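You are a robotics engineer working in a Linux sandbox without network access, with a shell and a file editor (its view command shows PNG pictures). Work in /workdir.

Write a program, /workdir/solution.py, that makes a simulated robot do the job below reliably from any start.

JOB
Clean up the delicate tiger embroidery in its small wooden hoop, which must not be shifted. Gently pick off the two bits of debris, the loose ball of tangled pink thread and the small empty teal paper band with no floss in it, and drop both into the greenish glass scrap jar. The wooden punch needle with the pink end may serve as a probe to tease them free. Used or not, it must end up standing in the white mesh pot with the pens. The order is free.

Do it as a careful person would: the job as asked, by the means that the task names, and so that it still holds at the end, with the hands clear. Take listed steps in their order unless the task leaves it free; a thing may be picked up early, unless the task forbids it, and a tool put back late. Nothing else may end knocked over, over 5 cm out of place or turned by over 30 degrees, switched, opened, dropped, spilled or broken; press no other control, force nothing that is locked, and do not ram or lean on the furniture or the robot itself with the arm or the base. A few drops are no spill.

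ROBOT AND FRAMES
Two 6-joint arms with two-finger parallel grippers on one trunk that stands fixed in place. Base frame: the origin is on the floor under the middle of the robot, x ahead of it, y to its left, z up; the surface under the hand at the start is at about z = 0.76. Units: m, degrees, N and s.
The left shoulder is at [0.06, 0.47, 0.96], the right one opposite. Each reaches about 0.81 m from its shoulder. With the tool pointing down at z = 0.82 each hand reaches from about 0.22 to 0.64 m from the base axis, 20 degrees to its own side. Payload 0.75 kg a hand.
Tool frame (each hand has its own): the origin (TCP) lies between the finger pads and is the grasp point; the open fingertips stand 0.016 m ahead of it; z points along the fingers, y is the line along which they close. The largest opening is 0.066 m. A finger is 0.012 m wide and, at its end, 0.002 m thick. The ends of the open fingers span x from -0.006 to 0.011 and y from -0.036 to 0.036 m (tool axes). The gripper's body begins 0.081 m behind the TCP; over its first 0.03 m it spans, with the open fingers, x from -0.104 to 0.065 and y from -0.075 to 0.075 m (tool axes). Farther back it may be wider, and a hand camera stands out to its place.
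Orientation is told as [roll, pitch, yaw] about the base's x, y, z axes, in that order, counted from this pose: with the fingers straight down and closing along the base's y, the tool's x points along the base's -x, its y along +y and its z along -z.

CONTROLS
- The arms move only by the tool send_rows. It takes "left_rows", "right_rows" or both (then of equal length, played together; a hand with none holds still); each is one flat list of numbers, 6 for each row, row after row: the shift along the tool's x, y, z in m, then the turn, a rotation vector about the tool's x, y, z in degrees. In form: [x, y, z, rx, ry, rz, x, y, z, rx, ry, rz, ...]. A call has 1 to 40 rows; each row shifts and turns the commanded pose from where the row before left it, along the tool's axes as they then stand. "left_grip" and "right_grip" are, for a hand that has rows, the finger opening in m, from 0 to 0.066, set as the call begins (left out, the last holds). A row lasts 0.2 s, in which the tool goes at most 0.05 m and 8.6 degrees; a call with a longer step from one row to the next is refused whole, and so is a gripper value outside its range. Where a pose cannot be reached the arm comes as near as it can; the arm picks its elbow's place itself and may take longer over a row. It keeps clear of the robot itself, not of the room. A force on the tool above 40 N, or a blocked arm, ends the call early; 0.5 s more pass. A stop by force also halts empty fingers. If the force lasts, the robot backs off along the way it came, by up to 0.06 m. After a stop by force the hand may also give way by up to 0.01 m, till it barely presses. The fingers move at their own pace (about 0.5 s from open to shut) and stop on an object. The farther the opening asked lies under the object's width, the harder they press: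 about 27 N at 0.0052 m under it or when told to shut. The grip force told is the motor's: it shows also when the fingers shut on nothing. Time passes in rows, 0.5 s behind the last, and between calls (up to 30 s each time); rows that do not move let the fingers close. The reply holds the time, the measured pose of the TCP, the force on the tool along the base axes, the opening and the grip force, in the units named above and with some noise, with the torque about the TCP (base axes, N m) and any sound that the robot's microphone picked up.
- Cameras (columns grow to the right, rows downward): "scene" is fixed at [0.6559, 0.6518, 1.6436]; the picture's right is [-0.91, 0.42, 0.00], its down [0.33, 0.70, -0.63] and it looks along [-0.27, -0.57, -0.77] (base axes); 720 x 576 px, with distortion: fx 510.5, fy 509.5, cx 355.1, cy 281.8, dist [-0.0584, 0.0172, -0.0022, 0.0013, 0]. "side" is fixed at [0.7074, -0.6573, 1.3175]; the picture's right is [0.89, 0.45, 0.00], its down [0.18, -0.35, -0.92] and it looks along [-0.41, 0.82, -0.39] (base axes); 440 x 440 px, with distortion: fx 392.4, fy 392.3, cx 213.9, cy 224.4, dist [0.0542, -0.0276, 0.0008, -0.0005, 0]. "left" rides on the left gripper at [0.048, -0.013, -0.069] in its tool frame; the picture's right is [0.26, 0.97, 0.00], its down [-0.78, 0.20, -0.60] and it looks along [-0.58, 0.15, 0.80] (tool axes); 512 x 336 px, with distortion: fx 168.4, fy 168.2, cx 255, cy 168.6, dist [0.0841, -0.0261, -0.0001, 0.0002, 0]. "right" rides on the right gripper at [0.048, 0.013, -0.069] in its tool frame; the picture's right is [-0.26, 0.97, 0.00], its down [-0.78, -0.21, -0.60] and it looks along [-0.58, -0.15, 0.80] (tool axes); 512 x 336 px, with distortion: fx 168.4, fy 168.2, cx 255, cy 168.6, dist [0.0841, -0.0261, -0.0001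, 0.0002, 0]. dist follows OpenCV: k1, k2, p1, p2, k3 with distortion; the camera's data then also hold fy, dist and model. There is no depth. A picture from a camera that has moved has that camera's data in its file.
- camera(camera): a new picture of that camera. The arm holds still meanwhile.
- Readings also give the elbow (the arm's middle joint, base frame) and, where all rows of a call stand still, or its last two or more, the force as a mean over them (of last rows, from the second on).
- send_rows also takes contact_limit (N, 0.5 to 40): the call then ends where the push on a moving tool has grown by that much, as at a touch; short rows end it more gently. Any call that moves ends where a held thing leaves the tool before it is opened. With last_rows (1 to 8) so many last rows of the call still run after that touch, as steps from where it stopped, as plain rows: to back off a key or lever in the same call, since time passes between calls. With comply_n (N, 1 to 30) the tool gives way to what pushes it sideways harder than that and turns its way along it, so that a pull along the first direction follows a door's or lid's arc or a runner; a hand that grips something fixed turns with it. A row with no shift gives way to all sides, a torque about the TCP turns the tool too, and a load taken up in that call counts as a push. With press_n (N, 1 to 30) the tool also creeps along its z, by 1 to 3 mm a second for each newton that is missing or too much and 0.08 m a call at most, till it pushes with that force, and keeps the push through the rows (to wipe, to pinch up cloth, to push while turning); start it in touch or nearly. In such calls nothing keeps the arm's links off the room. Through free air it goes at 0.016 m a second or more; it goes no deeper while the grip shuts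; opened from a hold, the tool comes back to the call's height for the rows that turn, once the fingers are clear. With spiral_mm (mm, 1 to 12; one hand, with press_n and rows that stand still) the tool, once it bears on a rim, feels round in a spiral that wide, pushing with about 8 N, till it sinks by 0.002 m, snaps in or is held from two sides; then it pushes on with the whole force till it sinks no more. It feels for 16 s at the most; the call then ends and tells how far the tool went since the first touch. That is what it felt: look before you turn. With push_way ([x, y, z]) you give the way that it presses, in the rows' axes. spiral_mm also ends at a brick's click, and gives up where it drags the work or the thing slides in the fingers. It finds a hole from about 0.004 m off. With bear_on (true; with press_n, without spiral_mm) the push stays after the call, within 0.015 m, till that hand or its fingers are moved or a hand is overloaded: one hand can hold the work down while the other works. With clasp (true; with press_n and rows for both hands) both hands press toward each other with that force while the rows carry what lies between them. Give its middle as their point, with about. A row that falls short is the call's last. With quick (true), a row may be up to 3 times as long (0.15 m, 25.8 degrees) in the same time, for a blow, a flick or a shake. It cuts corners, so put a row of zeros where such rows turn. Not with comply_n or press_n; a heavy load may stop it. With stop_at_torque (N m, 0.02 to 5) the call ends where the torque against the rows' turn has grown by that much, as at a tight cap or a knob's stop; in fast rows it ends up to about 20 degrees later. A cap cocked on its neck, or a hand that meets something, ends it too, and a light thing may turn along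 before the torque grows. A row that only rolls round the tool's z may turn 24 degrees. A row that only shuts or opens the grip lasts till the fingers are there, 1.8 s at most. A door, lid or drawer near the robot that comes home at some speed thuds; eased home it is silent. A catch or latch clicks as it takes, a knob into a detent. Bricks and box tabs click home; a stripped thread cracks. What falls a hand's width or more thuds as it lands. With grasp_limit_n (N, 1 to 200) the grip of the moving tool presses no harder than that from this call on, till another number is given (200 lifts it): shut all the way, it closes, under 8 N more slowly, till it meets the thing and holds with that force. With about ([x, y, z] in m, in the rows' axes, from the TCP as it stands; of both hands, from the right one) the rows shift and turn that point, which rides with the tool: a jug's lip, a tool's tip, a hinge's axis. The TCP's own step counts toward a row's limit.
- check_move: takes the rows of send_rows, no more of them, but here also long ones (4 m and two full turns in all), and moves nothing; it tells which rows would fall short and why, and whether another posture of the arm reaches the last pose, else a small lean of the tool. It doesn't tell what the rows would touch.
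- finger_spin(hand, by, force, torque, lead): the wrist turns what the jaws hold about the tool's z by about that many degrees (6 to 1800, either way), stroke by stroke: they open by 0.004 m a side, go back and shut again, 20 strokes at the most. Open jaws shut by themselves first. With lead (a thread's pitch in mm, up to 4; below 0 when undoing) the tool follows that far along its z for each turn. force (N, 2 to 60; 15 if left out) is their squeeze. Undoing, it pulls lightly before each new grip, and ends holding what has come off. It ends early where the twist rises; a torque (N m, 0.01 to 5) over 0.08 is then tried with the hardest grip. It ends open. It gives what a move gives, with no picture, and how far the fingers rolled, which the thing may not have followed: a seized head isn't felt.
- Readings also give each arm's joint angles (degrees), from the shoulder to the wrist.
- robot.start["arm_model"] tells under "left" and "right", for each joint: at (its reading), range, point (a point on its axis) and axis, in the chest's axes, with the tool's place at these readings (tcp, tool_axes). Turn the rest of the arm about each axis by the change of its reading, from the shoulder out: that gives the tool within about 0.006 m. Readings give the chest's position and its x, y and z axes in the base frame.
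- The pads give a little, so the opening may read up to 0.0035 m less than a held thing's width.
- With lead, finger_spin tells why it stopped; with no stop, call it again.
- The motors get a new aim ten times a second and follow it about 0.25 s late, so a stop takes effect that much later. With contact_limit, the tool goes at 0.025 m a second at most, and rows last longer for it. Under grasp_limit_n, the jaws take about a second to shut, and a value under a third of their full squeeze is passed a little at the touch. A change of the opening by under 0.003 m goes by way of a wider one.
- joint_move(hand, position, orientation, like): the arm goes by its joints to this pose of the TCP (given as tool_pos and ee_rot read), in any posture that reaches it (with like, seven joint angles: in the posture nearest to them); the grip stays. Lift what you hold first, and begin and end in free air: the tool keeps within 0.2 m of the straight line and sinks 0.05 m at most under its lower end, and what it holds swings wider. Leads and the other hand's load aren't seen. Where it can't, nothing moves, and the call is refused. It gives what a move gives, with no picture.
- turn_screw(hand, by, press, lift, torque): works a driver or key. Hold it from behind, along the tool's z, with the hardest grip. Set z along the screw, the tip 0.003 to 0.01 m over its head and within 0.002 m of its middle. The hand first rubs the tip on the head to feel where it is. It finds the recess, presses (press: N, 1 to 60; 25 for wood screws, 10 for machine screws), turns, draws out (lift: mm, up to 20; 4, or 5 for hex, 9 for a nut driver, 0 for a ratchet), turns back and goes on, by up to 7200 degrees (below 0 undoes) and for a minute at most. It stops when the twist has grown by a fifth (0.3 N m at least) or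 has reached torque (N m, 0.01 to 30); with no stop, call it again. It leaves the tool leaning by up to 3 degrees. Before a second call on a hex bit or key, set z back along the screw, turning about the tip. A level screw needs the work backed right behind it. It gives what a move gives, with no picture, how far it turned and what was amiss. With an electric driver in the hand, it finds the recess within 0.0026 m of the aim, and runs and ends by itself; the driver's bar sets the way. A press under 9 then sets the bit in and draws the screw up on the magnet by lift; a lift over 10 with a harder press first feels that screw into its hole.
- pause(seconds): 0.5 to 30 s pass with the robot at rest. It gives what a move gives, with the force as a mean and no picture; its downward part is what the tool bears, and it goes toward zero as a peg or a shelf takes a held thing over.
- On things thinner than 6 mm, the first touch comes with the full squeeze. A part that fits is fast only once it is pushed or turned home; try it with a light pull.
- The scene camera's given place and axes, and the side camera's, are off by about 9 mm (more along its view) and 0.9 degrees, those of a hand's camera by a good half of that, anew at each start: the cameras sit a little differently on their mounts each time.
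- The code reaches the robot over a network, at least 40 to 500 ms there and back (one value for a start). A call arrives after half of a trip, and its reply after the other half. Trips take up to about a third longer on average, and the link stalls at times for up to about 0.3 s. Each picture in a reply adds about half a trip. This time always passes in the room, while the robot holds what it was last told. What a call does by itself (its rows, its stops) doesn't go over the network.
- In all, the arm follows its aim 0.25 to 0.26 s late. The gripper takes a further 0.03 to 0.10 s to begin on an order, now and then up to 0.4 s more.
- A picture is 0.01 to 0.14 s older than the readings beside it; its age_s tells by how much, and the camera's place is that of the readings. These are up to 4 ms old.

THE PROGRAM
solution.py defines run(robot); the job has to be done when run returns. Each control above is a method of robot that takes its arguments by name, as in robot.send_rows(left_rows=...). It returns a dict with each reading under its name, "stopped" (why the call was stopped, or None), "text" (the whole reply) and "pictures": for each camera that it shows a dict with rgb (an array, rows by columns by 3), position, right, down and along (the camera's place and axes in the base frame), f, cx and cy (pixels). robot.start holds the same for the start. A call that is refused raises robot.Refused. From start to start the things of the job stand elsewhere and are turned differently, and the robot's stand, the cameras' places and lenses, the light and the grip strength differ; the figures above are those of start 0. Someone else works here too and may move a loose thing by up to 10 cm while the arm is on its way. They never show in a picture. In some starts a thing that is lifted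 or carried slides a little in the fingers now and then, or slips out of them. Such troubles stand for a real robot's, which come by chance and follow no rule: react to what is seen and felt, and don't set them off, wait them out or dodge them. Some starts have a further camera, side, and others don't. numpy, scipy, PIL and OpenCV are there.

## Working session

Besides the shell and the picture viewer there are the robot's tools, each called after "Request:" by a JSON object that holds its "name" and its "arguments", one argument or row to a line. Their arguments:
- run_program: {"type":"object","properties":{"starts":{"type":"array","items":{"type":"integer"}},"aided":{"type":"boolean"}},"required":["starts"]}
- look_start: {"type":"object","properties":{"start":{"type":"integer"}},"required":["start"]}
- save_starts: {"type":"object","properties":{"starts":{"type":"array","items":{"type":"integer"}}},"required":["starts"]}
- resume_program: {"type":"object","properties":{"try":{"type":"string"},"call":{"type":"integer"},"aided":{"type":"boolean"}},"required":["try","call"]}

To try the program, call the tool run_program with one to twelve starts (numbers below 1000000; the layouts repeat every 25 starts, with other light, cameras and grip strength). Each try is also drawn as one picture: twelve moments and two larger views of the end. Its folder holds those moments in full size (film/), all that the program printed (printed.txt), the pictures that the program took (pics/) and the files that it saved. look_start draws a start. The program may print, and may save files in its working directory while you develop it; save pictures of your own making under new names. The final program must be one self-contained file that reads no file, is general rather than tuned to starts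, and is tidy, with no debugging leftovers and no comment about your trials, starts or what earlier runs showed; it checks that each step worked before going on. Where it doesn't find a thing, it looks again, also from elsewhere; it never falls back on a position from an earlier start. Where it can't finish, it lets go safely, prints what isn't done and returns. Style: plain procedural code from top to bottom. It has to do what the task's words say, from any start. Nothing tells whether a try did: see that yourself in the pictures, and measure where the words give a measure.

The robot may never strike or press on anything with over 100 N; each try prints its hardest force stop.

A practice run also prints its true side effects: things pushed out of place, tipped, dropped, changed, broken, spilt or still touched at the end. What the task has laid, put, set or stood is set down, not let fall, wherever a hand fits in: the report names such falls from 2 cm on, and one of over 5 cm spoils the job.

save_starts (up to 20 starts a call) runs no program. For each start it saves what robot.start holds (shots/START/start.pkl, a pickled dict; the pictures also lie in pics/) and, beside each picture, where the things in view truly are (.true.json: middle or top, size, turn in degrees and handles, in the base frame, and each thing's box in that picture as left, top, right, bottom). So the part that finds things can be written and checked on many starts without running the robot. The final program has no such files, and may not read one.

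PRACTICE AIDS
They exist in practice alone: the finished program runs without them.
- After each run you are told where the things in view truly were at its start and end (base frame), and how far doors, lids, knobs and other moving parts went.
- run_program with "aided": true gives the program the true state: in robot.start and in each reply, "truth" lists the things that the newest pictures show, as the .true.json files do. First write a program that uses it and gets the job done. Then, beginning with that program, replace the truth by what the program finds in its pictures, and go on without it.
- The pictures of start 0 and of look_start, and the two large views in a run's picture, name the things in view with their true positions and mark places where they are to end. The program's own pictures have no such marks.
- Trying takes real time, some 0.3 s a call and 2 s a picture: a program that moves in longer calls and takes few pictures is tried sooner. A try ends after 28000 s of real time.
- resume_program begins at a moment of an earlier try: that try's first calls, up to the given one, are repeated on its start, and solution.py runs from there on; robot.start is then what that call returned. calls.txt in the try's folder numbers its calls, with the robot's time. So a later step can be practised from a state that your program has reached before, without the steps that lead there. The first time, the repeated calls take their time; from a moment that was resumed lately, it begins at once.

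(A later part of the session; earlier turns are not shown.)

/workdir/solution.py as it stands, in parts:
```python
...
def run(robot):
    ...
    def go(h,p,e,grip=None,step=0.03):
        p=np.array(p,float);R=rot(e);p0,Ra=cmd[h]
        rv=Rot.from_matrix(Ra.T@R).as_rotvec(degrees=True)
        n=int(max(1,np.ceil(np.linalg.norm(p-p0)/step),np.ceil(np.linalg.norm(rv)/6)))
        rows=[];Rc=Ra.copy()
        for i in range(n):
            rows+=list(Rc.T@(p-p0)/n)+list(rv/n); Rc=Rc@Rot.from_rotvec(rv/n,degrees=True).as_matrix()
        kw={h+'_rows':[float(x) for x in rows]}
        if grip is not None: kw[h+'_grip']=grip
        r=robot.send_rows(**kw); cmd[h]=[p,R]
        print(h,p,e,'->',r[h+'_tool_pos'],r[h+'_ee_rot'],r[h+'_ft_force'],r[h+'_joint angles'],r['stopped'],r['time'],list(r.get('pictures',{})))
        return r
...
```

View /workdir/out/crop.png

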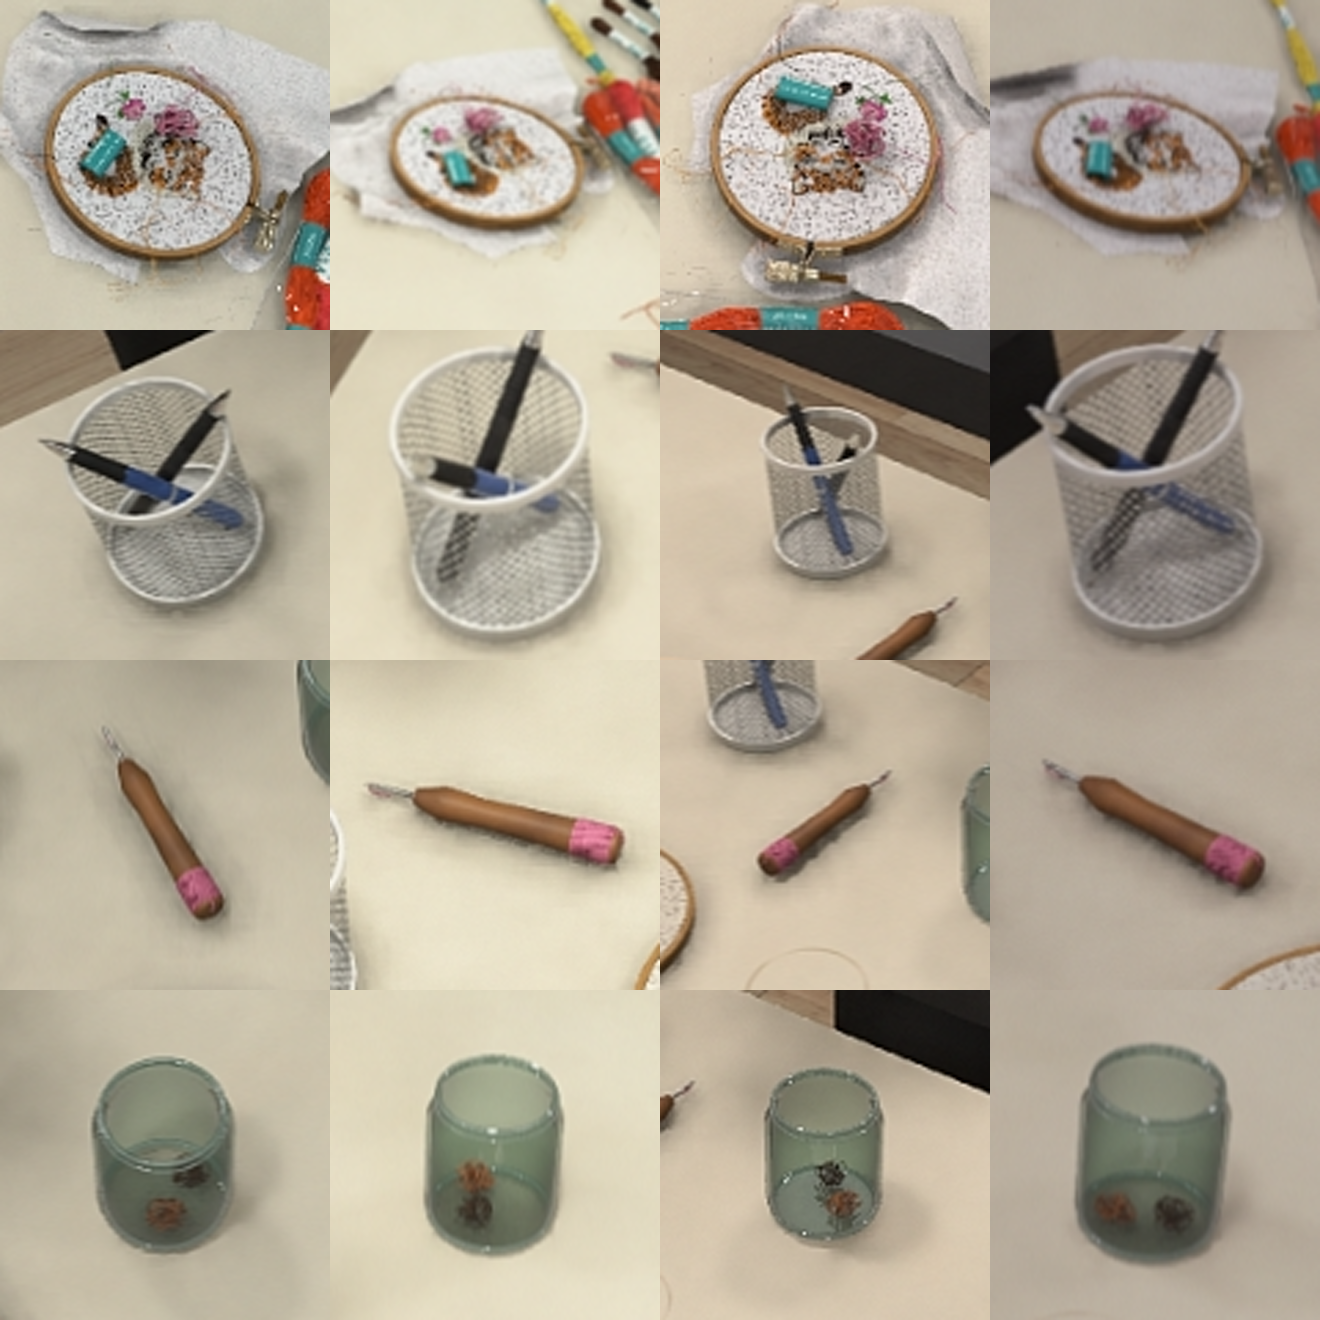

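Request:
{"name": "run_program", "arguments": {
  "starts": [0],
  "aided": true
}}

```text
start 0: the program crashed; ended at 3 s after 2 calls; force stops 0; side effects: none; picture: runs/003_start0/film.png
truly, at the start (base frame, m): thread tangle middle [0.654, 0.37, 0.781], turned 67.0 degrees; scrap jar middle [0.425, 0.175, 0.803], turned 156.0 degrees; empty skein band middle [0.646, 0.33, 0.775], turned -90.0 degrees; punch needle middle [0.414, 0.02, 0.769], turned -90.0 degrees; pen pot middle [0.35, -0.1, 0.809], turned -90.0 degrees; tiger embroidery hoop middle [0.664, 0.352, 0.767], turned -90.0 degrees; pen middle [0.343, -0.09, 0.823], turned 71.0 degrees; pen middle [0.35, -0.107, 0.823], turned -109.0 degrees; thread tangle middle [0.427, 0.158, 0.772], turned 156.0 degrees; thread tangle middle [0.409, 0.182, 0.772], turned 156.0 degrees; floss cone middle [0.565, -0.22, 0.824], turned -90.0 degrees; practice hoop middle [0.59, -0.048, 0.765], turned -70.0 degrees
truly, at the end (base frame, m): thread tangle middle [0.654, 0.37, 0.781], turned 67.0 degrees; scrap jar middle [0.425, 0.175, 0.803], turned 156.0 degrees; empty skein band middle [0.646, 0.33, 0.775], turned -90.0 degrees; punch needle middle [0.414, 0.02, 0.769], turned -90.0 degrees; pen pot middle [0.35, -0.1, 0.809], turned -90.0 degrees; tiger embroidery hoop middle [0.664, 0.352, 0.767], turned -90.0 degrees; pen middle [0.343, -0.09, 0.823], turned 71.0 degrees; linen cloth middle [0.636, 0.384, 0.764]; pen middle [0.35, -0.107, 0.823], turned -109.0 degrees; hoop thumb screw middle [0.721, 0.376, 0.769], turned to -0.0 degrees (shut -360.0, open 360.0); flame floss skein middle [0.756, 0.359, 0.768], turned -90.0 degrees; thread tangle middle [0.409, 0.182,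 0.772], turned 156.0 degrees; floss skein middle [0.77, 0.372, 0.768], turned -90.0 degrees; butter floss skein middle [0.692, 0.504, 0.766], turned -90.0 degrees; thread tangle middle [0.427, 0.158, 0.772], turned 156.0 degrees; short floss hank middle [0.758, 0.414, 0.765], turned -90.0 degrees
truly, parts that move: hoop thumb screw turns from -360 (shut) to 360 (open) degrees: -0 at the start, -0 to -0 on the way, -0 at the end
['Refused', 'start']
left [0.55 0.35 0.98] [0, -10, 0] -> [0.5456, 0.3484, 0.9793] [-0.4, -9.3, 0.1] [-16.1, 3.3, -3.2] [14.9, 22.8, 0.0, 74.2, -2.1, 73.9, 15.3] None 3.1 []
time: 3.1
left_tool_pos: [0.5456, 0.3484, 0.9793]
left_ee_rot: [-0.4, -9.3, 0.1]
left_ft_force: [-16.1, 3.3, -3.2]
left_moment: [0.03, 0.36, 0.04]
left_grip_width: 0.066
left_finger_force: 0.0
left_joint angles: [14.9, 22.8, 0.0, 74.2, -2.1, 73.9, 15.3]
left_elbow: [0.2298, 0.424, 1.2133]
right_tool_pos: [0.2863, -0.0453, 1.0431]
right_ee_rot: [-0.7, 0.4, 0.0]
right_ft_force: [-0.8, -1.9, -0.8]
right_moment: [-0.1, -0.08, -0.02]
right_grip_width: 0.0662
right_finger_force: 0.0
right_joint angles: [61.9, 26.4, 0.0, 55.9, 0.0, 98.5, 61.8]
right_elbow: [0.1492, -0.3058, 1.2009]
left joints allow a turn about the tool's z of: [190.0, -160.0]
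chest position: [-0.0, 0.0002, 0.9601]
chest axes: [[1.0, 0.0, 0.0], [0.0, 1.0, 0.0], [0.0, 0.0, 1.0]]
Traceback (most recent call last):
  File "solution.py", line 24, in run
    r=go('left',[0.55,0.35,0.98],[0,-10,0]); print(r['text']); r=snap('left','a'); print(r['text']); print(r.keys()); print(r.get('truth'))
                                                                 ~~~~^^^^^^^^^^^^
  File "solution.py", line 23, in snap
    r=robot.camera(camera=h); log.append((tag,r)); print('   cam',r.get(h+'_tool_pos'),r['time']); return r
                                                                                       ~^^^^^^^^
KeyError: 'time'
```

```bash
cd /workdir; sed -i "s/print('   cam',r.get(h+'_tool_pos'),r\['time'\]); //; s/log.append((tag,r))/log.append((tag,r,last[0]))/; s/cmd\[h\]=\[p,R\]$/cmd[h]=[p,R]; last[0]=r/; s/    log=\[\]/    log=[];last=[None]/; s/print(r\['text'\]); r=snap/r=snap/; s/print(r.get('truth'))/print(r.get('truth')[:2])/" solution.py
```

```text
(no output)
```

Request:
{"name": "run_program", "arguments": {
  "starts": [0],
  "aided": true
}}

```text
start 0: the program ran to its end; ended at 20 s after 24 calls; force stops 0; side effects: none; picture: runs/004_start0/film.png
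truly, at the start (base frame, m): thread tangle middle [0.654, 0.37, 0.781], turned 67.0 degrees; scrap jar middle [0.425, 0.175, 0.803], turned 156.0 degrees; empty skein band middle [0.646, 0.33, 0.775], turned -90.0 degrees; punch needle middle [0.414, 0.02, 0.769], turned -90.0 degrees; pen pot middle [0.35, -0.1, 0.809], turned -90.0 degrees; tiger embroidery hoop middle [0.664, 0.352, 0.767], turned -90.0 degrees; pen middle [0.343, -0.09, 0.823], turned 71.0 degrees; pen middle [0.35, -0.107, 0.823], turned -109.0 degrees; thread tangle middle [0.427, 0.158, 0.772], turned 156.0 degrees; thread tangle middle [0.409, 0.182, 0.772], turned 156.0 degrees; floss cone middle [0.565, -0.22, 0.824], turned -90.0 degrees; practice hoop middle [0.59, -0.048, 0.765], turned -70.0 degrees
truly, at the end (base frame, m): thread tangle middle [0.654, 0.37, 0.781], turned 67.0 degrees; scrap jar middle [0.425, 0.175, 0.803], turned 156.0 degrees; empty skein band middle [0.646, 0.33, 0.775], turned -90.0 degrees; punch needle middle [0.414, 0.02, 0.769], turned -90.0 degrees; pen pot middle [0.35, -0.1, 0.809], turned -90.0 degrees; tiger embroidery hoop middle [0.664, 0.352, 0.767], turned -90.0 degrees; linen cloth middle [0.636, 0.384, 0.764]; pen middle [0.343, -0.09, 0.823], turned 71.0 degrees; pen middle [0.35, -0.107, 0.823], turned -109.0 degrees; hoop thumb screw middle [0.721, 0.376, 0.769], turned to -0.0 degrees (shut -360.0, open 360.0); flame floss skein middle [0.756, 0.359, 0.768], turned -90.0 degrees; floss skein middle [0.77, 0.372, 0.768], turned -90.0 degrees; short floss hank middle [0.758, 0.414, 0.765], turned -90.0 degrees; butter floss skein middle [0.692, 0.504, 0.766], turned -90.0 degrees; salmon floss skein middle [0.782, 0.379, 0.768], turned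 -90.0 degrees; thread tangle middle [0.427, 0.158, 0.772], turned 156.0 degrees
truly, parts that move: hoop thumb screw turns from -360 (shut) to 360 (open) degrees: -0 at the start, -0 to -0 on the way, -0 at the end
['Refused', 'start']
left [0.55 0.35 0.98] [0, -10, 0] -> [0.546, 0.3489, 0.9796] [-0.4, -9.5, 0.2] [-16.1, 3.3, -3.2] [14.8, 22.8, 0.0, 74.3, -2.1, 73.8, 15.4] None 3.1 []
taken
dict_keys(['stopped', 'text', 'taken', 'truth', 'pictures'])
[{'name': 'thread tangle', 'centre': [0.654, 0.37, 0.781], 'size': [0.026, 0.026, 0.017], 'yaw': 67.0, 'tilt': 170, 'foot_top_z': [0.77, 0.793]}, {'name': 'scrap jar', 'centre': [0.425, 0.175, 0.803], 'size': [0.074, 0.072, 0.086], 'yaw': 156.0, 'tilt': 0, 'foot_top_z': [0.76, 0.846]}]
left [0.6  0.35 0.9 ] [0, -15, 0] -> [0.597, 0.3476, 0.8998] [-0.3, -14.4, -0.1] [-12.7, 2.4, 1.7] [14.0, 33.3, 0.0, 73.1, -3.6, 59.6, 15.2] None 4.7 []
left [0.64 0.35 0.85] [0, -15, 0] -> [0.637, 0.347, 0.8489] [-0.1, -14.6, -0.2] [-19.9, 4.4, 0.0] [13.1, 44.9, 0.0, 62.2, -3.6, 58.8, 14.3] None 6.1 []
left [0.645 0.35  0.82 ] [0, -15, 0] -> [0.6416, 0.3467, 0.8196] [-0.1, -14.4, -0.2] [-19.1, 3.9, 2.5] [13.0, 48.4, 0.0, 61.5, -3.6, 56.2, 14.3] None 7.3 []
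left [0.645 0.35  0.82 ] [0, -15, 0] -> [0.6428, 0.3469, 0.8193] [-0.5, -14.6, -0.2] [-8.5, 0.9, 4.1] [12.8, 48.5, 0.0, 61.4, -3.3, 55.8, 14.0] None 8.5 []
left [0.645 0.35  0.82 ] [0, -15, 0] -> [0.6432, 0.3476, 0.8192] [-0.3, -14.7, -0.2] [-20.3, 3.6, 2.6] [12.8, 48.5, 0.0, 61.4, -3.5, 55.8, 14.1] None 9.6 []
left [0.6  0.35 0.95] [0, -15, 0] -> [0.6018, 0.3512, 0.9317] [0.1, -13.1, -0.2] [21.7, -3.5, -0.4] [13.5, 33.4, 0.0, 66.4, -3.3, 67.4, 14.2] None 12.0 []
right [ 0.33 -0.1   1.  ] [0, 0, 0] -> [0.3295, -0.0973, 0.9904] [-1.2, 0.9, -0.3] [12.7, 18.2, 3.6] [54.1, 21.7, 0.0, 73.5, 0.1, 86.3, 54.3] None 13.3 []
right [ 0.33 -0.1   0.95] [0, 15, 0] -> [0.3287, -0.1011, 0.9541] [0.3, 14.5, 0.1] [-14.2, -14.9, -3.6] [49.1, 27.4, 0.0, 72.5, 11.2, 89.5, 48.0] None 14.7 []
right [ 0.4  -0.    0.95] [10, 0, 0] -> [0.3988, -0.0032, 0.9541] [10.1, 0.5, 0.0] [-16.3, -21.3, -4.3] [51.8, 43.7, 0.0, 43.4, 6.6, 85.3, 51.6] None 16.5 []
right [0.43 0.02 0.85] [20, 0, 0] -> [0.4304, 0.0222, 0.8596] [20.4, -0.2, -0.1] [2.8, 4.3, 5.1] [48.8, 49.8, 0.0, 51.9, 14.8, 63.3, 43.9] None 18.2 []
right [ 0.4  -0.    0.98] [10, 0, 0] -> [0.4016, -0.0003, 0.9673] [9.4, 1.1, -0.2] [-6.0, -10.2, -7.5] [51.7, 47.1, 0.0, 34.6, 6.6, 91.6, 52.5] None 19.9 []
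```

```bash
cd /workdir; ls runs/004_start0 runs/004_start0/pics; cat runs/004_start0/calls.txt | head -8 | cut -c1-200; python3 -c "
import pickle,cv2,numpy as np
L=pickle.load(open('runs/004_start0/log.pkl','rb'))
ims=[]
for t,r,l in L:
    for c,p in r['pictures'].items():
        if c!='scene': ims.append(p['rgb'][:,:,::-1])
        print(t,c,p['position'],p['along'],p['age_s'])
print(L[0][1]['taken'])
ims=ims[:11]+[ims[0]*0]
cv2.imwrite('out/a.png',np.vstack([np.hstack(ims[i*3:i*3+3]) for i in range(4)]))
"
```

```text
runs/004_start0:
calls.txt
film
film.png
log.pkl
pics
printed.txt
solution.py

runs/004_start0/pics:
000_left.json
000_left.png
000_right.json
000_right.png
000_scene.json
000_scene.png
000_side.json
000_side.png
002_left.json
002_left.png
004_left.json
004_left.png
007_left.json
007_left.png
009_left.json
009_left.png
011_left.json
011_left.png
013_left.json
013_left.png
014_scene.json
014_scene.png
016_left.json
016_left.png
018_right.json
018_right.png
020_right.json
020_right.png
023_right.json
023_right.png
025_right.json
025_right.png
1 3.1 s send_rows
2 3.2 s camera
3 4.7 s send_rows
4 4.8 s camera
5 6.1 s send_rows
6 6.2 s camera
7 7.3 s send_rows
8 7.4 s camera
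a left [0.4881 0.3356 1.0396] [ 0.6999  0.1509 -0.6981] 0.038
b left [0.5339 0.3347 0.9547] [ 0.7594  0.1484 -0.6335] 0.015
c left [0.5735 0.3339 0.9033] [ 0.7598  0.1505 -0.6325] 0.026
d left [0.5783 0.3338 0.8742] [ 0.7581  0.1497 -0.6347] 0.035
e left [0.5792 0.3343 0.8741] [ 0.7605  0.1452 -0.633 ] 0.017
f left [0.5794 0.3347 0.8737] [ 0.7607  0.1473 -0.6321] 0.04
f scene [0.6559 0.6518 1.6436] [-0.2668 -0.5742 -0.774 ] 0.065
g left [0.5393 0.3378 0.9882] [ 0.7427  0.1533 -0.6518] 0.045
h right [ 0.2821 -0.0843  1.0599] [ 0.5628 -0.1703 -0.8088] 0.03
i right [ 0.2994 -0.0898  1.0332] [ 0.3539 -0.1458 -0.9239] 0.04
j right [ 0.3516 -0.0027  1.025 ] [ 0.5711 -0.0063 -0.8208] 0.042
k right [0.3818 0.009  0.9287] [ 0.5786  0.1394 -0.8036] 0.031
```

View /workdir/out/a.png

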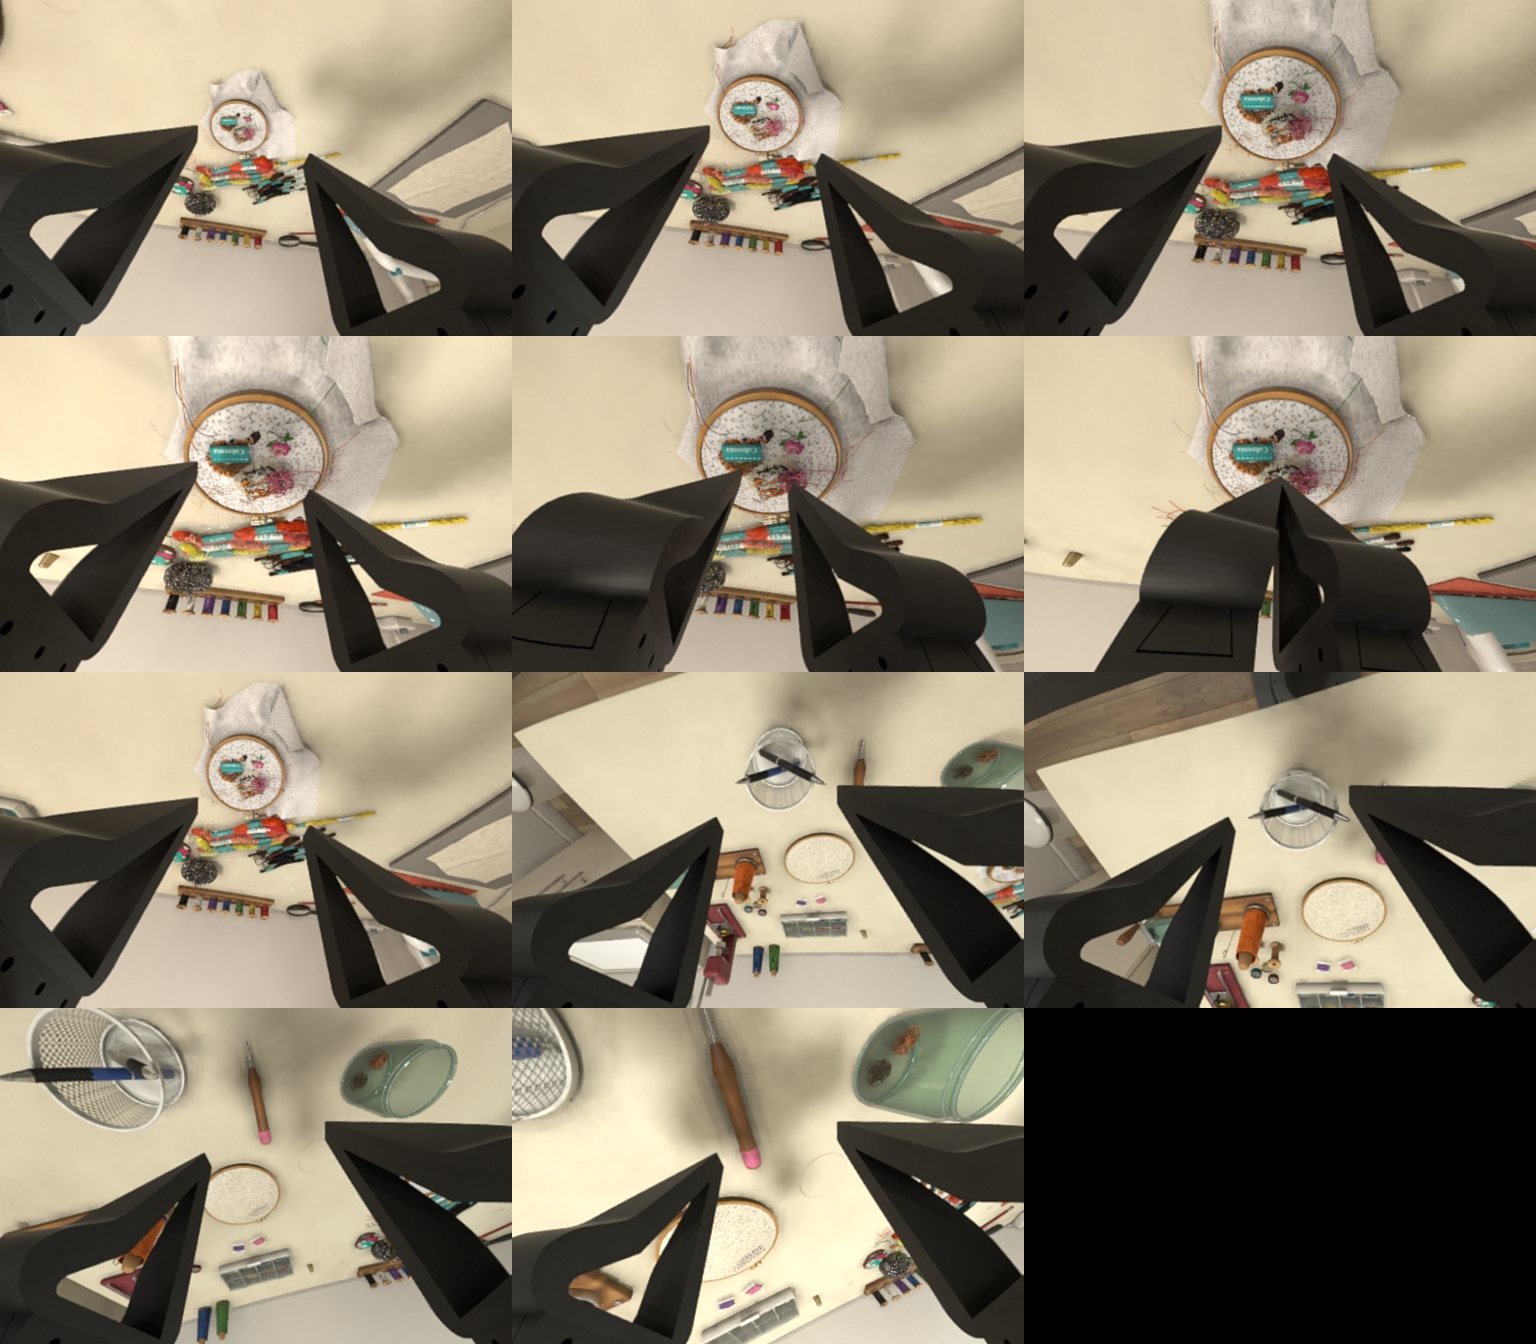

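```bash
cd /workdir; python3 -c "
import pickle,cv2,numpy as np
L=pickle.load(open('runs/004_start0/log.pkl','rb'))
P={t:r['pictures'][c]['rgb'][:,:,::-1] for t,r,l in L for c in r['pictures'] if c!='scene'}
a=cv2.resize(P['d'][40:200,170:350],None,fx=5,fy=5,interpolation=cv2.INTER_CUBIC)
g=lambda im:(255*(im/255.)**0.5).astype(np.uint8)
b=cv2.resize(g(P['k'][135:175,185:225]),None,fx=10,fy=10,interpolation=cv2.INTER_CUBIC)
c=cv2.resize(g(P['k'][105:145,310:350]),None,fx=10,fy=10,interpolation=cv2.INTER_CUBIC)
cv2.imwrite('out/a.png',np.hstack([a,np.vstack([b,c])]))
"
```

```text
(no output)
```

View /workdir/out/a.png

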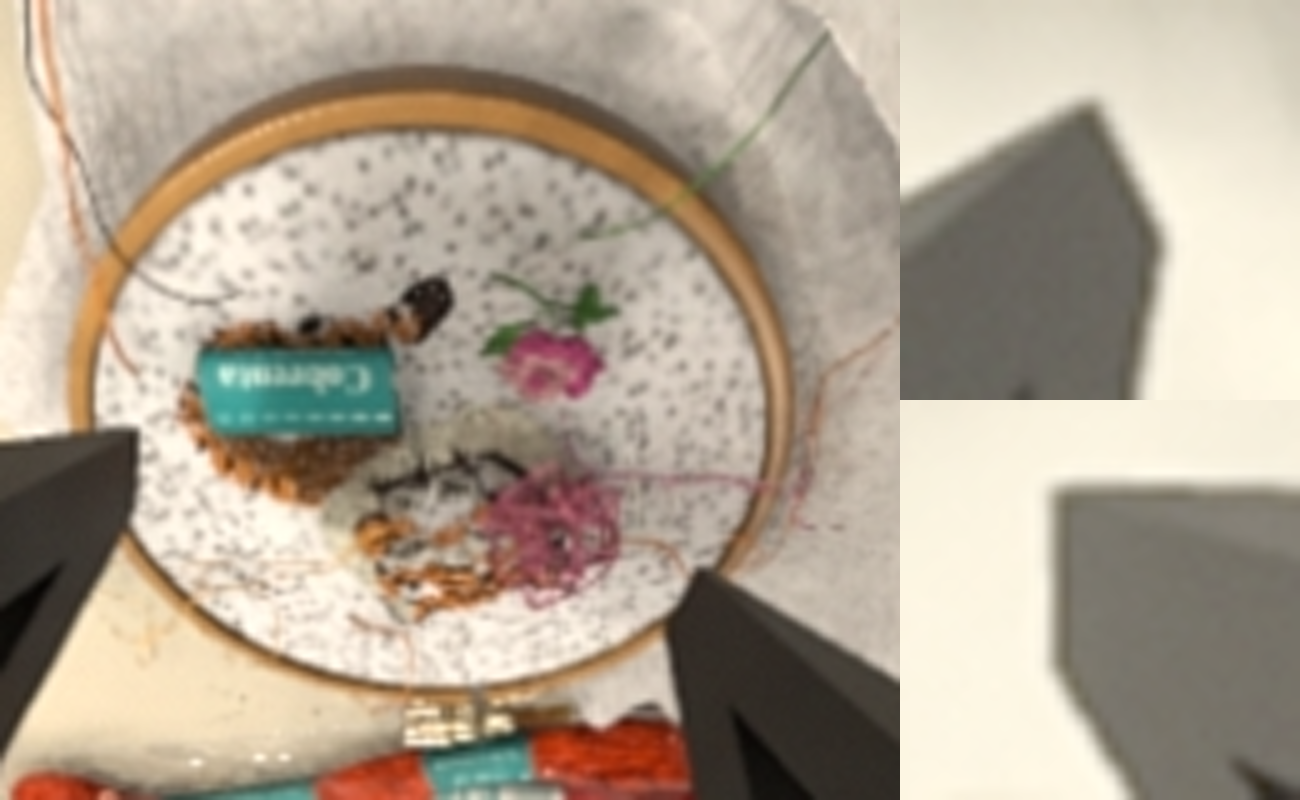

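```bash
cd /workdir; cat > dev/geo.py <<'E'
import numpy as np, cv2, pickle, json
from scipy.spatial.transform import Rotation as Rot
from scipy.optimize import least_squares
from scipy.ndimage import map_coordinates, gaussian_filter1d
R0=np.diag([-1.,1,-1])
def rot(e): return Rot.from_euler('xyz',e,degrees=True).as_matrix()@R0
def turn(v): return Rot.from_rotvec(v).as_matrix()
def view_of(p):
    R=np.array([p['right'],p['down'],p['along']],float).T
    u,_,vt=np.linalg.svd(R)
    return dict(rgb=p['rgb'],p=np.array(p['position'],float),R=u@vt,K=np.array([[p['f'],0,p['cx']],[0,p.get('fy',p['f']),p['cy']],[0,0,1.]]),dist=np.array(p.get('dist',np.zeros(5)),float))
def pix(v,c):
    z=np.maximum(c[...,2],1e-3); x=c[...,0]/z;y=c[...,1]/z
    k1,k2,p1,p2,k3=v['dist']; r2=x*x+y*y; q=np.minimum(r2,3.2); g=1+k1*q+k2*q*q+k3*q**3
    K=v['K']
    return np.stack([K[0,0]*(x*g+2*p1*x*y+p2*(r2+2*x*x))+K[0,2],K[1,1]*(y*g+p1*(r2+2*y*y)+2*p2*x*y)+K[1,2]],-1)
def project(v,P): return pix(v,(np.asarray(P)-v['p'])@v['R'])
def rays_cam(v,uv):
    n=cv2.undistortPointsIter(np.asarray(uv,float).reshape(-1,1,2),v['K'],v['dist'],None,None,(3,30,1e-9)).reshape(-1,2)
    return np.c_[n,np.ones(len(n))]
def sample(img,uv): return map_coordinates(img,[uv[...,1],uv[...,0]],order=1,mode='nearest')
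E
cat > dev/tips.py <<'E'
import sys; sys.path.insert(0,'dev')
from geo import *
def tip_corners(v,hand,Rt,pt):
    g=cv2.cvtColor(v['rgb'],cv2.COLOR_RGB2GRAY).astype(np.float32)
    return g
if __name__=='__main__':
  ims=[]
  for h in ('left','right'):
    row=[]
    for s in range(0,6):
        d=pickle.load(open(f'shots/{s}/start.pkl','rb'))
        v=view_of(d['pictures'][h]); Rt=rot(d[h+'_ee_rot']); pt=np.array(d[h+'_tool_pos'])
        print(h,s,np.round(Rt.T@(v['p']-pt),4),np.round(Rt.T@v['R'][:,2],3),v['K'][0,0].round(1),v['K'][:2,2],v['dist'],d[h+'_grip_width'],v['rgb'].shape)
        im=cv2.resize(v['rgb'][90:210,160:360,::-1],None,fx=2.5,fy=2.5,interpolation=cv2.INTER_CUBIC)
        for x in(-.006,.006):
            for y in (-.033,.033):
                u=(project(v,pt+Rt@[x,y,.016])-[160,90]+.5)*2.5
                cv2.circle(im,tuple(int(a) for a in u),2,(0,0,255),-1)
        row.append(im)
    ims+=[np.hstack(row[:3]),np.hstack(row[3:])]
  cv2.imwrite('out/a.png',np.vstack(ims))
E
python3 dev/tips.py
```

```text
left 0 [ 0.048  -0.0133 -0.0688] [-0.576  0.154  0.803] 168.4 [255.  168.6] [ 0.0841 -0.0261 -0.0001  0.0002  0.    ] 0.066 (336, 512, 3)
left 1 [ 0.0473 -0.0135 -0.0689] [-0.577  0.153  0.802] 168.4 [255.  168.6] [ 0.0841 -0.0261 -0.0001  0.0002  0.    ] 0.0663 (336, 512, 3)
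left 2 [ 0.0469 -0.0124 -0.0688] [-0.576  0.154  0.803] 168.4 [255.  168.6] [ 0.0841 -0.0261 -0.0001  0.0002  0.    ] 0.0661 (336, 512, 3)
left 3 [ 0.0478 -0.0118 -0.0688] [-0.577  0.153  0.802] 168.4 [255.  168.6] [ 0.0841 -0.0261 -0.0001  0.0002  0.    ] 0.0659 (336, 512, 3)
left 4 [ 0.0475 -0.0135 -0.0689] [-0.577  0.153  0.802] 168.4 [255.  168.6] [ 0.0841 -0.0261 -0.0001  0.0002  0.    ] 0.0663 (336, 512, 3)
left 5 [ 0.0462 -0.013  -0.069 ] [-0.575  0.153  0.804] 168.4 [255.  168.6] [ 0.0841 -0.0261 -0.0001  0.0002  0.    ] 0.0659 (336, 512, 3)
right 0 [ 0.0483  0.0117 -0.0692] [-0.576 -0.152  0.803] 168.4 [255.  168.6] [ 0.0841 -0.0261 -0.0001  0.0002  0.    ] 0.0662 (336, 512, 3)
right 1 [ 0.0477  0.0117 -0.0695] [-0.577 -0.153  0.802] 168.4 [255.  168.6] [ 0.0841 -0.0261 -0.0001  0.0002  0.    ] 0.0661 (336, 512, 3)
right 2 [ 0.0467  0.0124 -0.0691] [-0.576 -0.152  0.803] 168.4 [255.  168.6] [ 0.0841 -0.0261 -0.0001  0.0002  0.    ] 0.0659 (336, 512, 3)
right 3 [ 0.0479  0.0136 -0.0689] [-0.577 -0.152  0.802] 168.4 [255.  168.6] [ 0.0841 -0.0261 -0.0001  0.0002  0.    ] 0.0659 (336, 512, 3)
right 4 [ 0.0482  0.0118 -0.0695] [-0.577 -0.154  0.802] 168.4 [255.  168.6] [ 0.0841 -0.0261 -0.0001  0.0002  0.    ] 0.0663 (336, 512, 3)
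right 5 [ 0.047   0.0118 -0.0693] [-0.575 -0.154  0.804] 168.4 [255.  168.6] [ 0.0841 -0.0261 -0.0001  0.0002  0.    ] 0.0659 (336, 512, 3)
```

View /workdir/out/a.png

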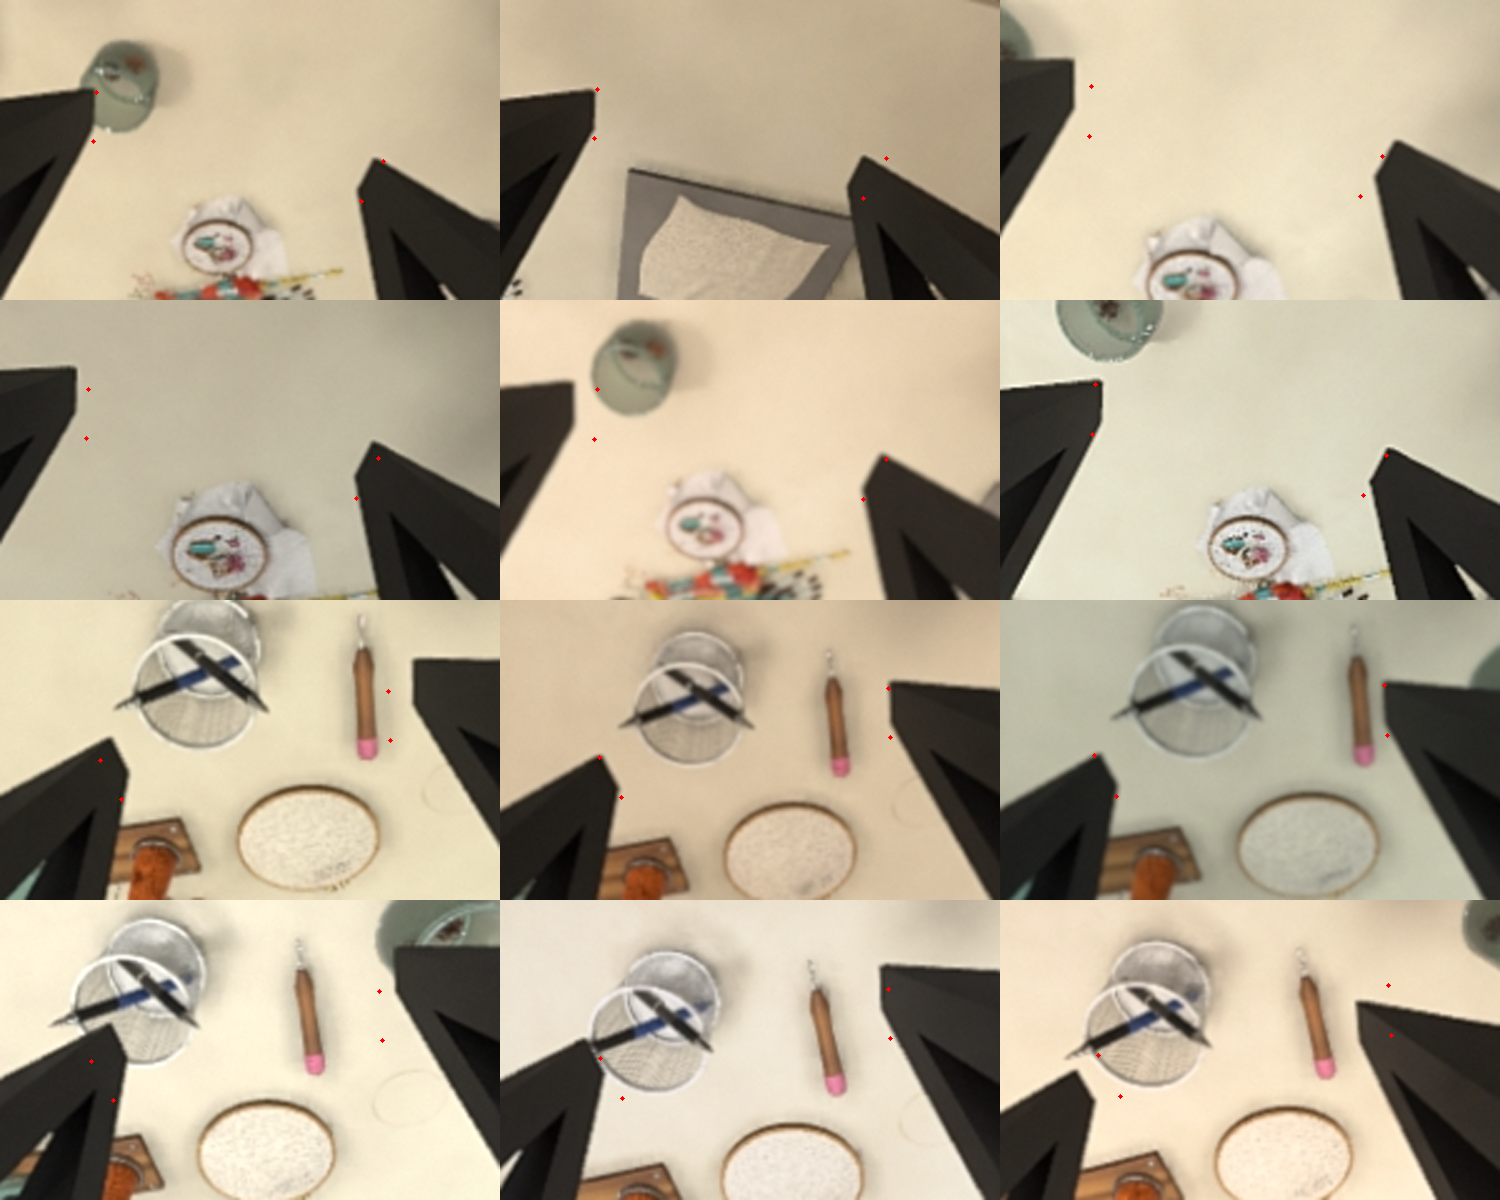

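```bash
cd /workdir; cat >> dev/geo.py <<'E'

def edges(img,uv,normal,reach):
    s=np.arange(-reach-1.5,reach+1.51,0.25)
    prof=sample(img,uv[:,None]+s[None,:,None]*normal[:,None])
    g=gaussian_filter1d(prof,2.0,axis=1,order=1)*4
    g=g[:,6:-6];s=s[6:-6]
    k=np.clip(g.argmax(1),1,len(s)-2);i=np.arange(len(k))
    a,b,c=g[i,k-1],g[i,k],g[i,k+1]
    off=s[k]+0.25*np.clip(0.5*(a-c)/np.minimum(a-2*b+c,-1e-9),-1,1)
    ok=(b>=a)&(b>=c)&(uv[:,0]>2)&(uv[:,1]>2)&(uv[:,0]<img.shape[1]-3)&(uv[:,1]<img.shape[0]-3)
    return off,np.where(ok,b,0)
def unit(v): return v/np.maximum(np.linalg.norm(v,axis=-1,keepdims=True),1e-12)
E
cat > dev/tips2.py <<'E'
import sys; sys.path.insert(0,'dev')
from geo import *
def outline(m,w):
    xa,xb,ox,oy,ix,iy,ya,yb=m
    P=[];T=[]
    for s in(-1,1):
        A=np.array([xa,s*(w/2+ya),.016]);B=np.array([xb,s*(w/2+yb),.016])
        o=np.array([ox,s*oy,-1]);n=np.array([ix,s*iy,-1])
        for t in np.linspace(.003,.022,12): P.append(A+t*o);T.append(-o*s)
        for t in np.linspace(.2,.8,12): P.append(A+t*(B-A));T.append((B-A)*s)
        for t in np.linspace(.004,.028,12): P.append(B+t*n);T.append(n*s)
    return np.array(P),unit(np.array(T))
def proj(v,P,x): return pix(v,(P-v['mp']-x[:3])@(turn(x[3:6])@v['mR']))
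def measure(v,m,x,reach):
    P,T=outline(m,v['w']); uv=proj(v,P,x); t=unit(proj(v,P+1e-4*T,x)-uv); n=np.c_[-t[:,1],t[:,0]]
    off,st=edges(v['g'],uv,n,reach)
    return uv+off[:,None]*n,n,st
def coarse(v,m):
    P,T=outline(m,v['w']);best=None
    g=cv2.GaussianBlur(v['g'],(0,0),1.2);G=np.arange(-.016,.0161,.001)
    X=np.stack(np.meshgrid(G*.75,G*.5,G),-1).reshape(-1,3)[::1]
    uv=proj(v,P,np.zeros(6)); t=unit(proj(v,P+1e-4*T,np.zeros(6))-uv); n=np.c_[-t[:,1],t[:,0]]
    U=pix(v,(P[None,::2]-v['mp']-X[:,None])@v['mR'])
    sc=(sample(g,U+2*n[::2])-sample(g,U-2*n[::2])).mean(1)
    return np.r_[X[sc.argmax()],0,0,0]
def prep(p,d,h):
    v=view_of(p); Rt=rot(d[h+'_ee_rot']); pt=np.array(d[h+'_tool_pos'])
    v['mp']=Rt.T@(v['p']-pt);v['mR']=Rt.T@v['R'];v['w']=d[h+'_grip_width'];v['g']=cv2.cvtColor(v['rgb'],cv2.COLOR_RGB2GRAY).astype(float);return v
if __name__=='__main__':
  V=[]
  for s in range(40):
    d=pickle.load(open(f'shots/{s}/start.pkl','rb'))
    for h in('left','right'): V.append(prep(d['pictures'][h],d,h))
  m=np.array([.005,-.005,.2,.3,-.2,0,0,0])
  X=[coarse(v,m) for v in V]
  for it,reach in enumerate([6,4,3,2,2]):
    M=[measure(v,m,x,reach) for v,x in zip(V,X)]
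    def res1(v,mm,x,q):
        P,_=outline(mm,v['w']); return np.r_[((proj(v,P,x)-q[0])*q[1]).sum(1)*(q[2]>8),x[:3]/.004*.3,x[3:]/.006*.3]
    from scipy.sparse import lil_matrix
    S=lil_matrix((78*len(V)+2,8+6*len(V)));S[:,:8]=1
    for i in range(len(V)): S[78*i:78*i+78,8+6*i:14+6*i]=1
    f=lambda z:np.concatenate([res1(v,z[:8],z[8+6*i:14+6*i],M[i]) for i,v in enumerate(V)]+[z[6:8]*1e5])
    r=least_squares(f,np.r_[m,np.ravel(X)],jac_sparsity=S,loss='soft_l1',f_scale=.3,x_scale='jac',max_nfev=25)
    m=r.x[:8];X=r.x[8:].reshape(-1,6);print(np.round(m,4),np.median(abs(r.fun)))
  print(X.mean(0),X.std(0))
  for k in(0,1): print(X[k::2].mean(0)); print(np.round(np.median(r.fun[:-2].reshape(-1,78)[k::2,:72],0),1))
  pickle.dump(m,open('out/m.pkl','wb'))
E
time python3 dev/tips2.py
```

```text
[ 0.0083 -0.002   0.1975  0.4157 -0.301   0.064   0.     -0.    ] 0.09047654339163
[ 0.0085 -0.0018  0.1941  0.4466 -0.3261  0.079   0.     -0.    ] 0.0863494211404737
[ 0.0085 -0.0017  0.1943  0.4465 -0.3277  0.0797  0.     -0.    ] 0.08913977582689352
[ 0.0085 -0.0017  0.1948  0.4453 -0.3276  0.0796  0.     -0.    ] 0.0894886885715189
[ 0.0086 -0.0017  0.1946  0.4457 -0.3277  0.0797  0.     -0.    ] 0.08898020597510996
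[-7.42144576e-05  1.53304732e-04 -9.47116009e-04 -2.69975328e-03
 -6.12138889e-06  4.48454060e-04] [0.0036965  0.00328934 0.00604924 0.00576521 0.00449684 0.00627534]
[ 3.02158196e-04  1.09297880e-05 -2.09845970e-03 -1.67037691e-03
  1.36040040e-03 -2.65072048e-03]
[-0.1 -0.  -0.1 -0.1 -0.1 -0.1 -0.   0.   0.   0.1  0.1  0.1  0.1  0.1
  0.1  0.1  0.   0.  -0.  -0.  -0.  -0.1 -0.1 -0.1 -0.1 -0.1 -0.1 -0.1
 -0.1 -0.  -0.  -0.   0.   0.   0.1  0.1  0.1  0.1  0.1  0.1  0.1  0.1
  0.   0.   0.  -0.  -0.  -0.1 -0.  -0.  -0.  -0.  -0.  -0.  -0.  -0.
 -0.  -0.  -0.  -0.   0.   0.   0.   0.   0.   0.1  0.   0.   0.1  0.1
 -0.   0. ]
[-0.00045059  0.00029568  0.00020423 -0.00372913 -0.00137264  0.00354763]
[ 0.1  0.1  0.1  0.1  0.   0.1  0.   0.  -0.  -0.  -0.1 -0.1 -0.  -0.
 -0.  -0.  -0.  -0.  -0.  -0.  -0.  -0.   0.   0.   0.1  0.1  0.1  0.1
  0.1  0.1  0.  -0.  -0.  -0.1 -0.1 -0.1 -0.1 -0.1 -0.1 -0.1 -0.  -0.1
  0.  -0.  -0.   0.   0.   0.1  0.1  0.   0.   0.   0.1  0.1  0.1  0.
  0.  -0.  -0.  -0.  -0.1 -0.1 -0.1 -0.1 -0.1 -0.  -0.1 -0.   0.   0.
  0.   0.1]
real	1m21.280s
user	1m14.132s
sys	0m7.215s
```

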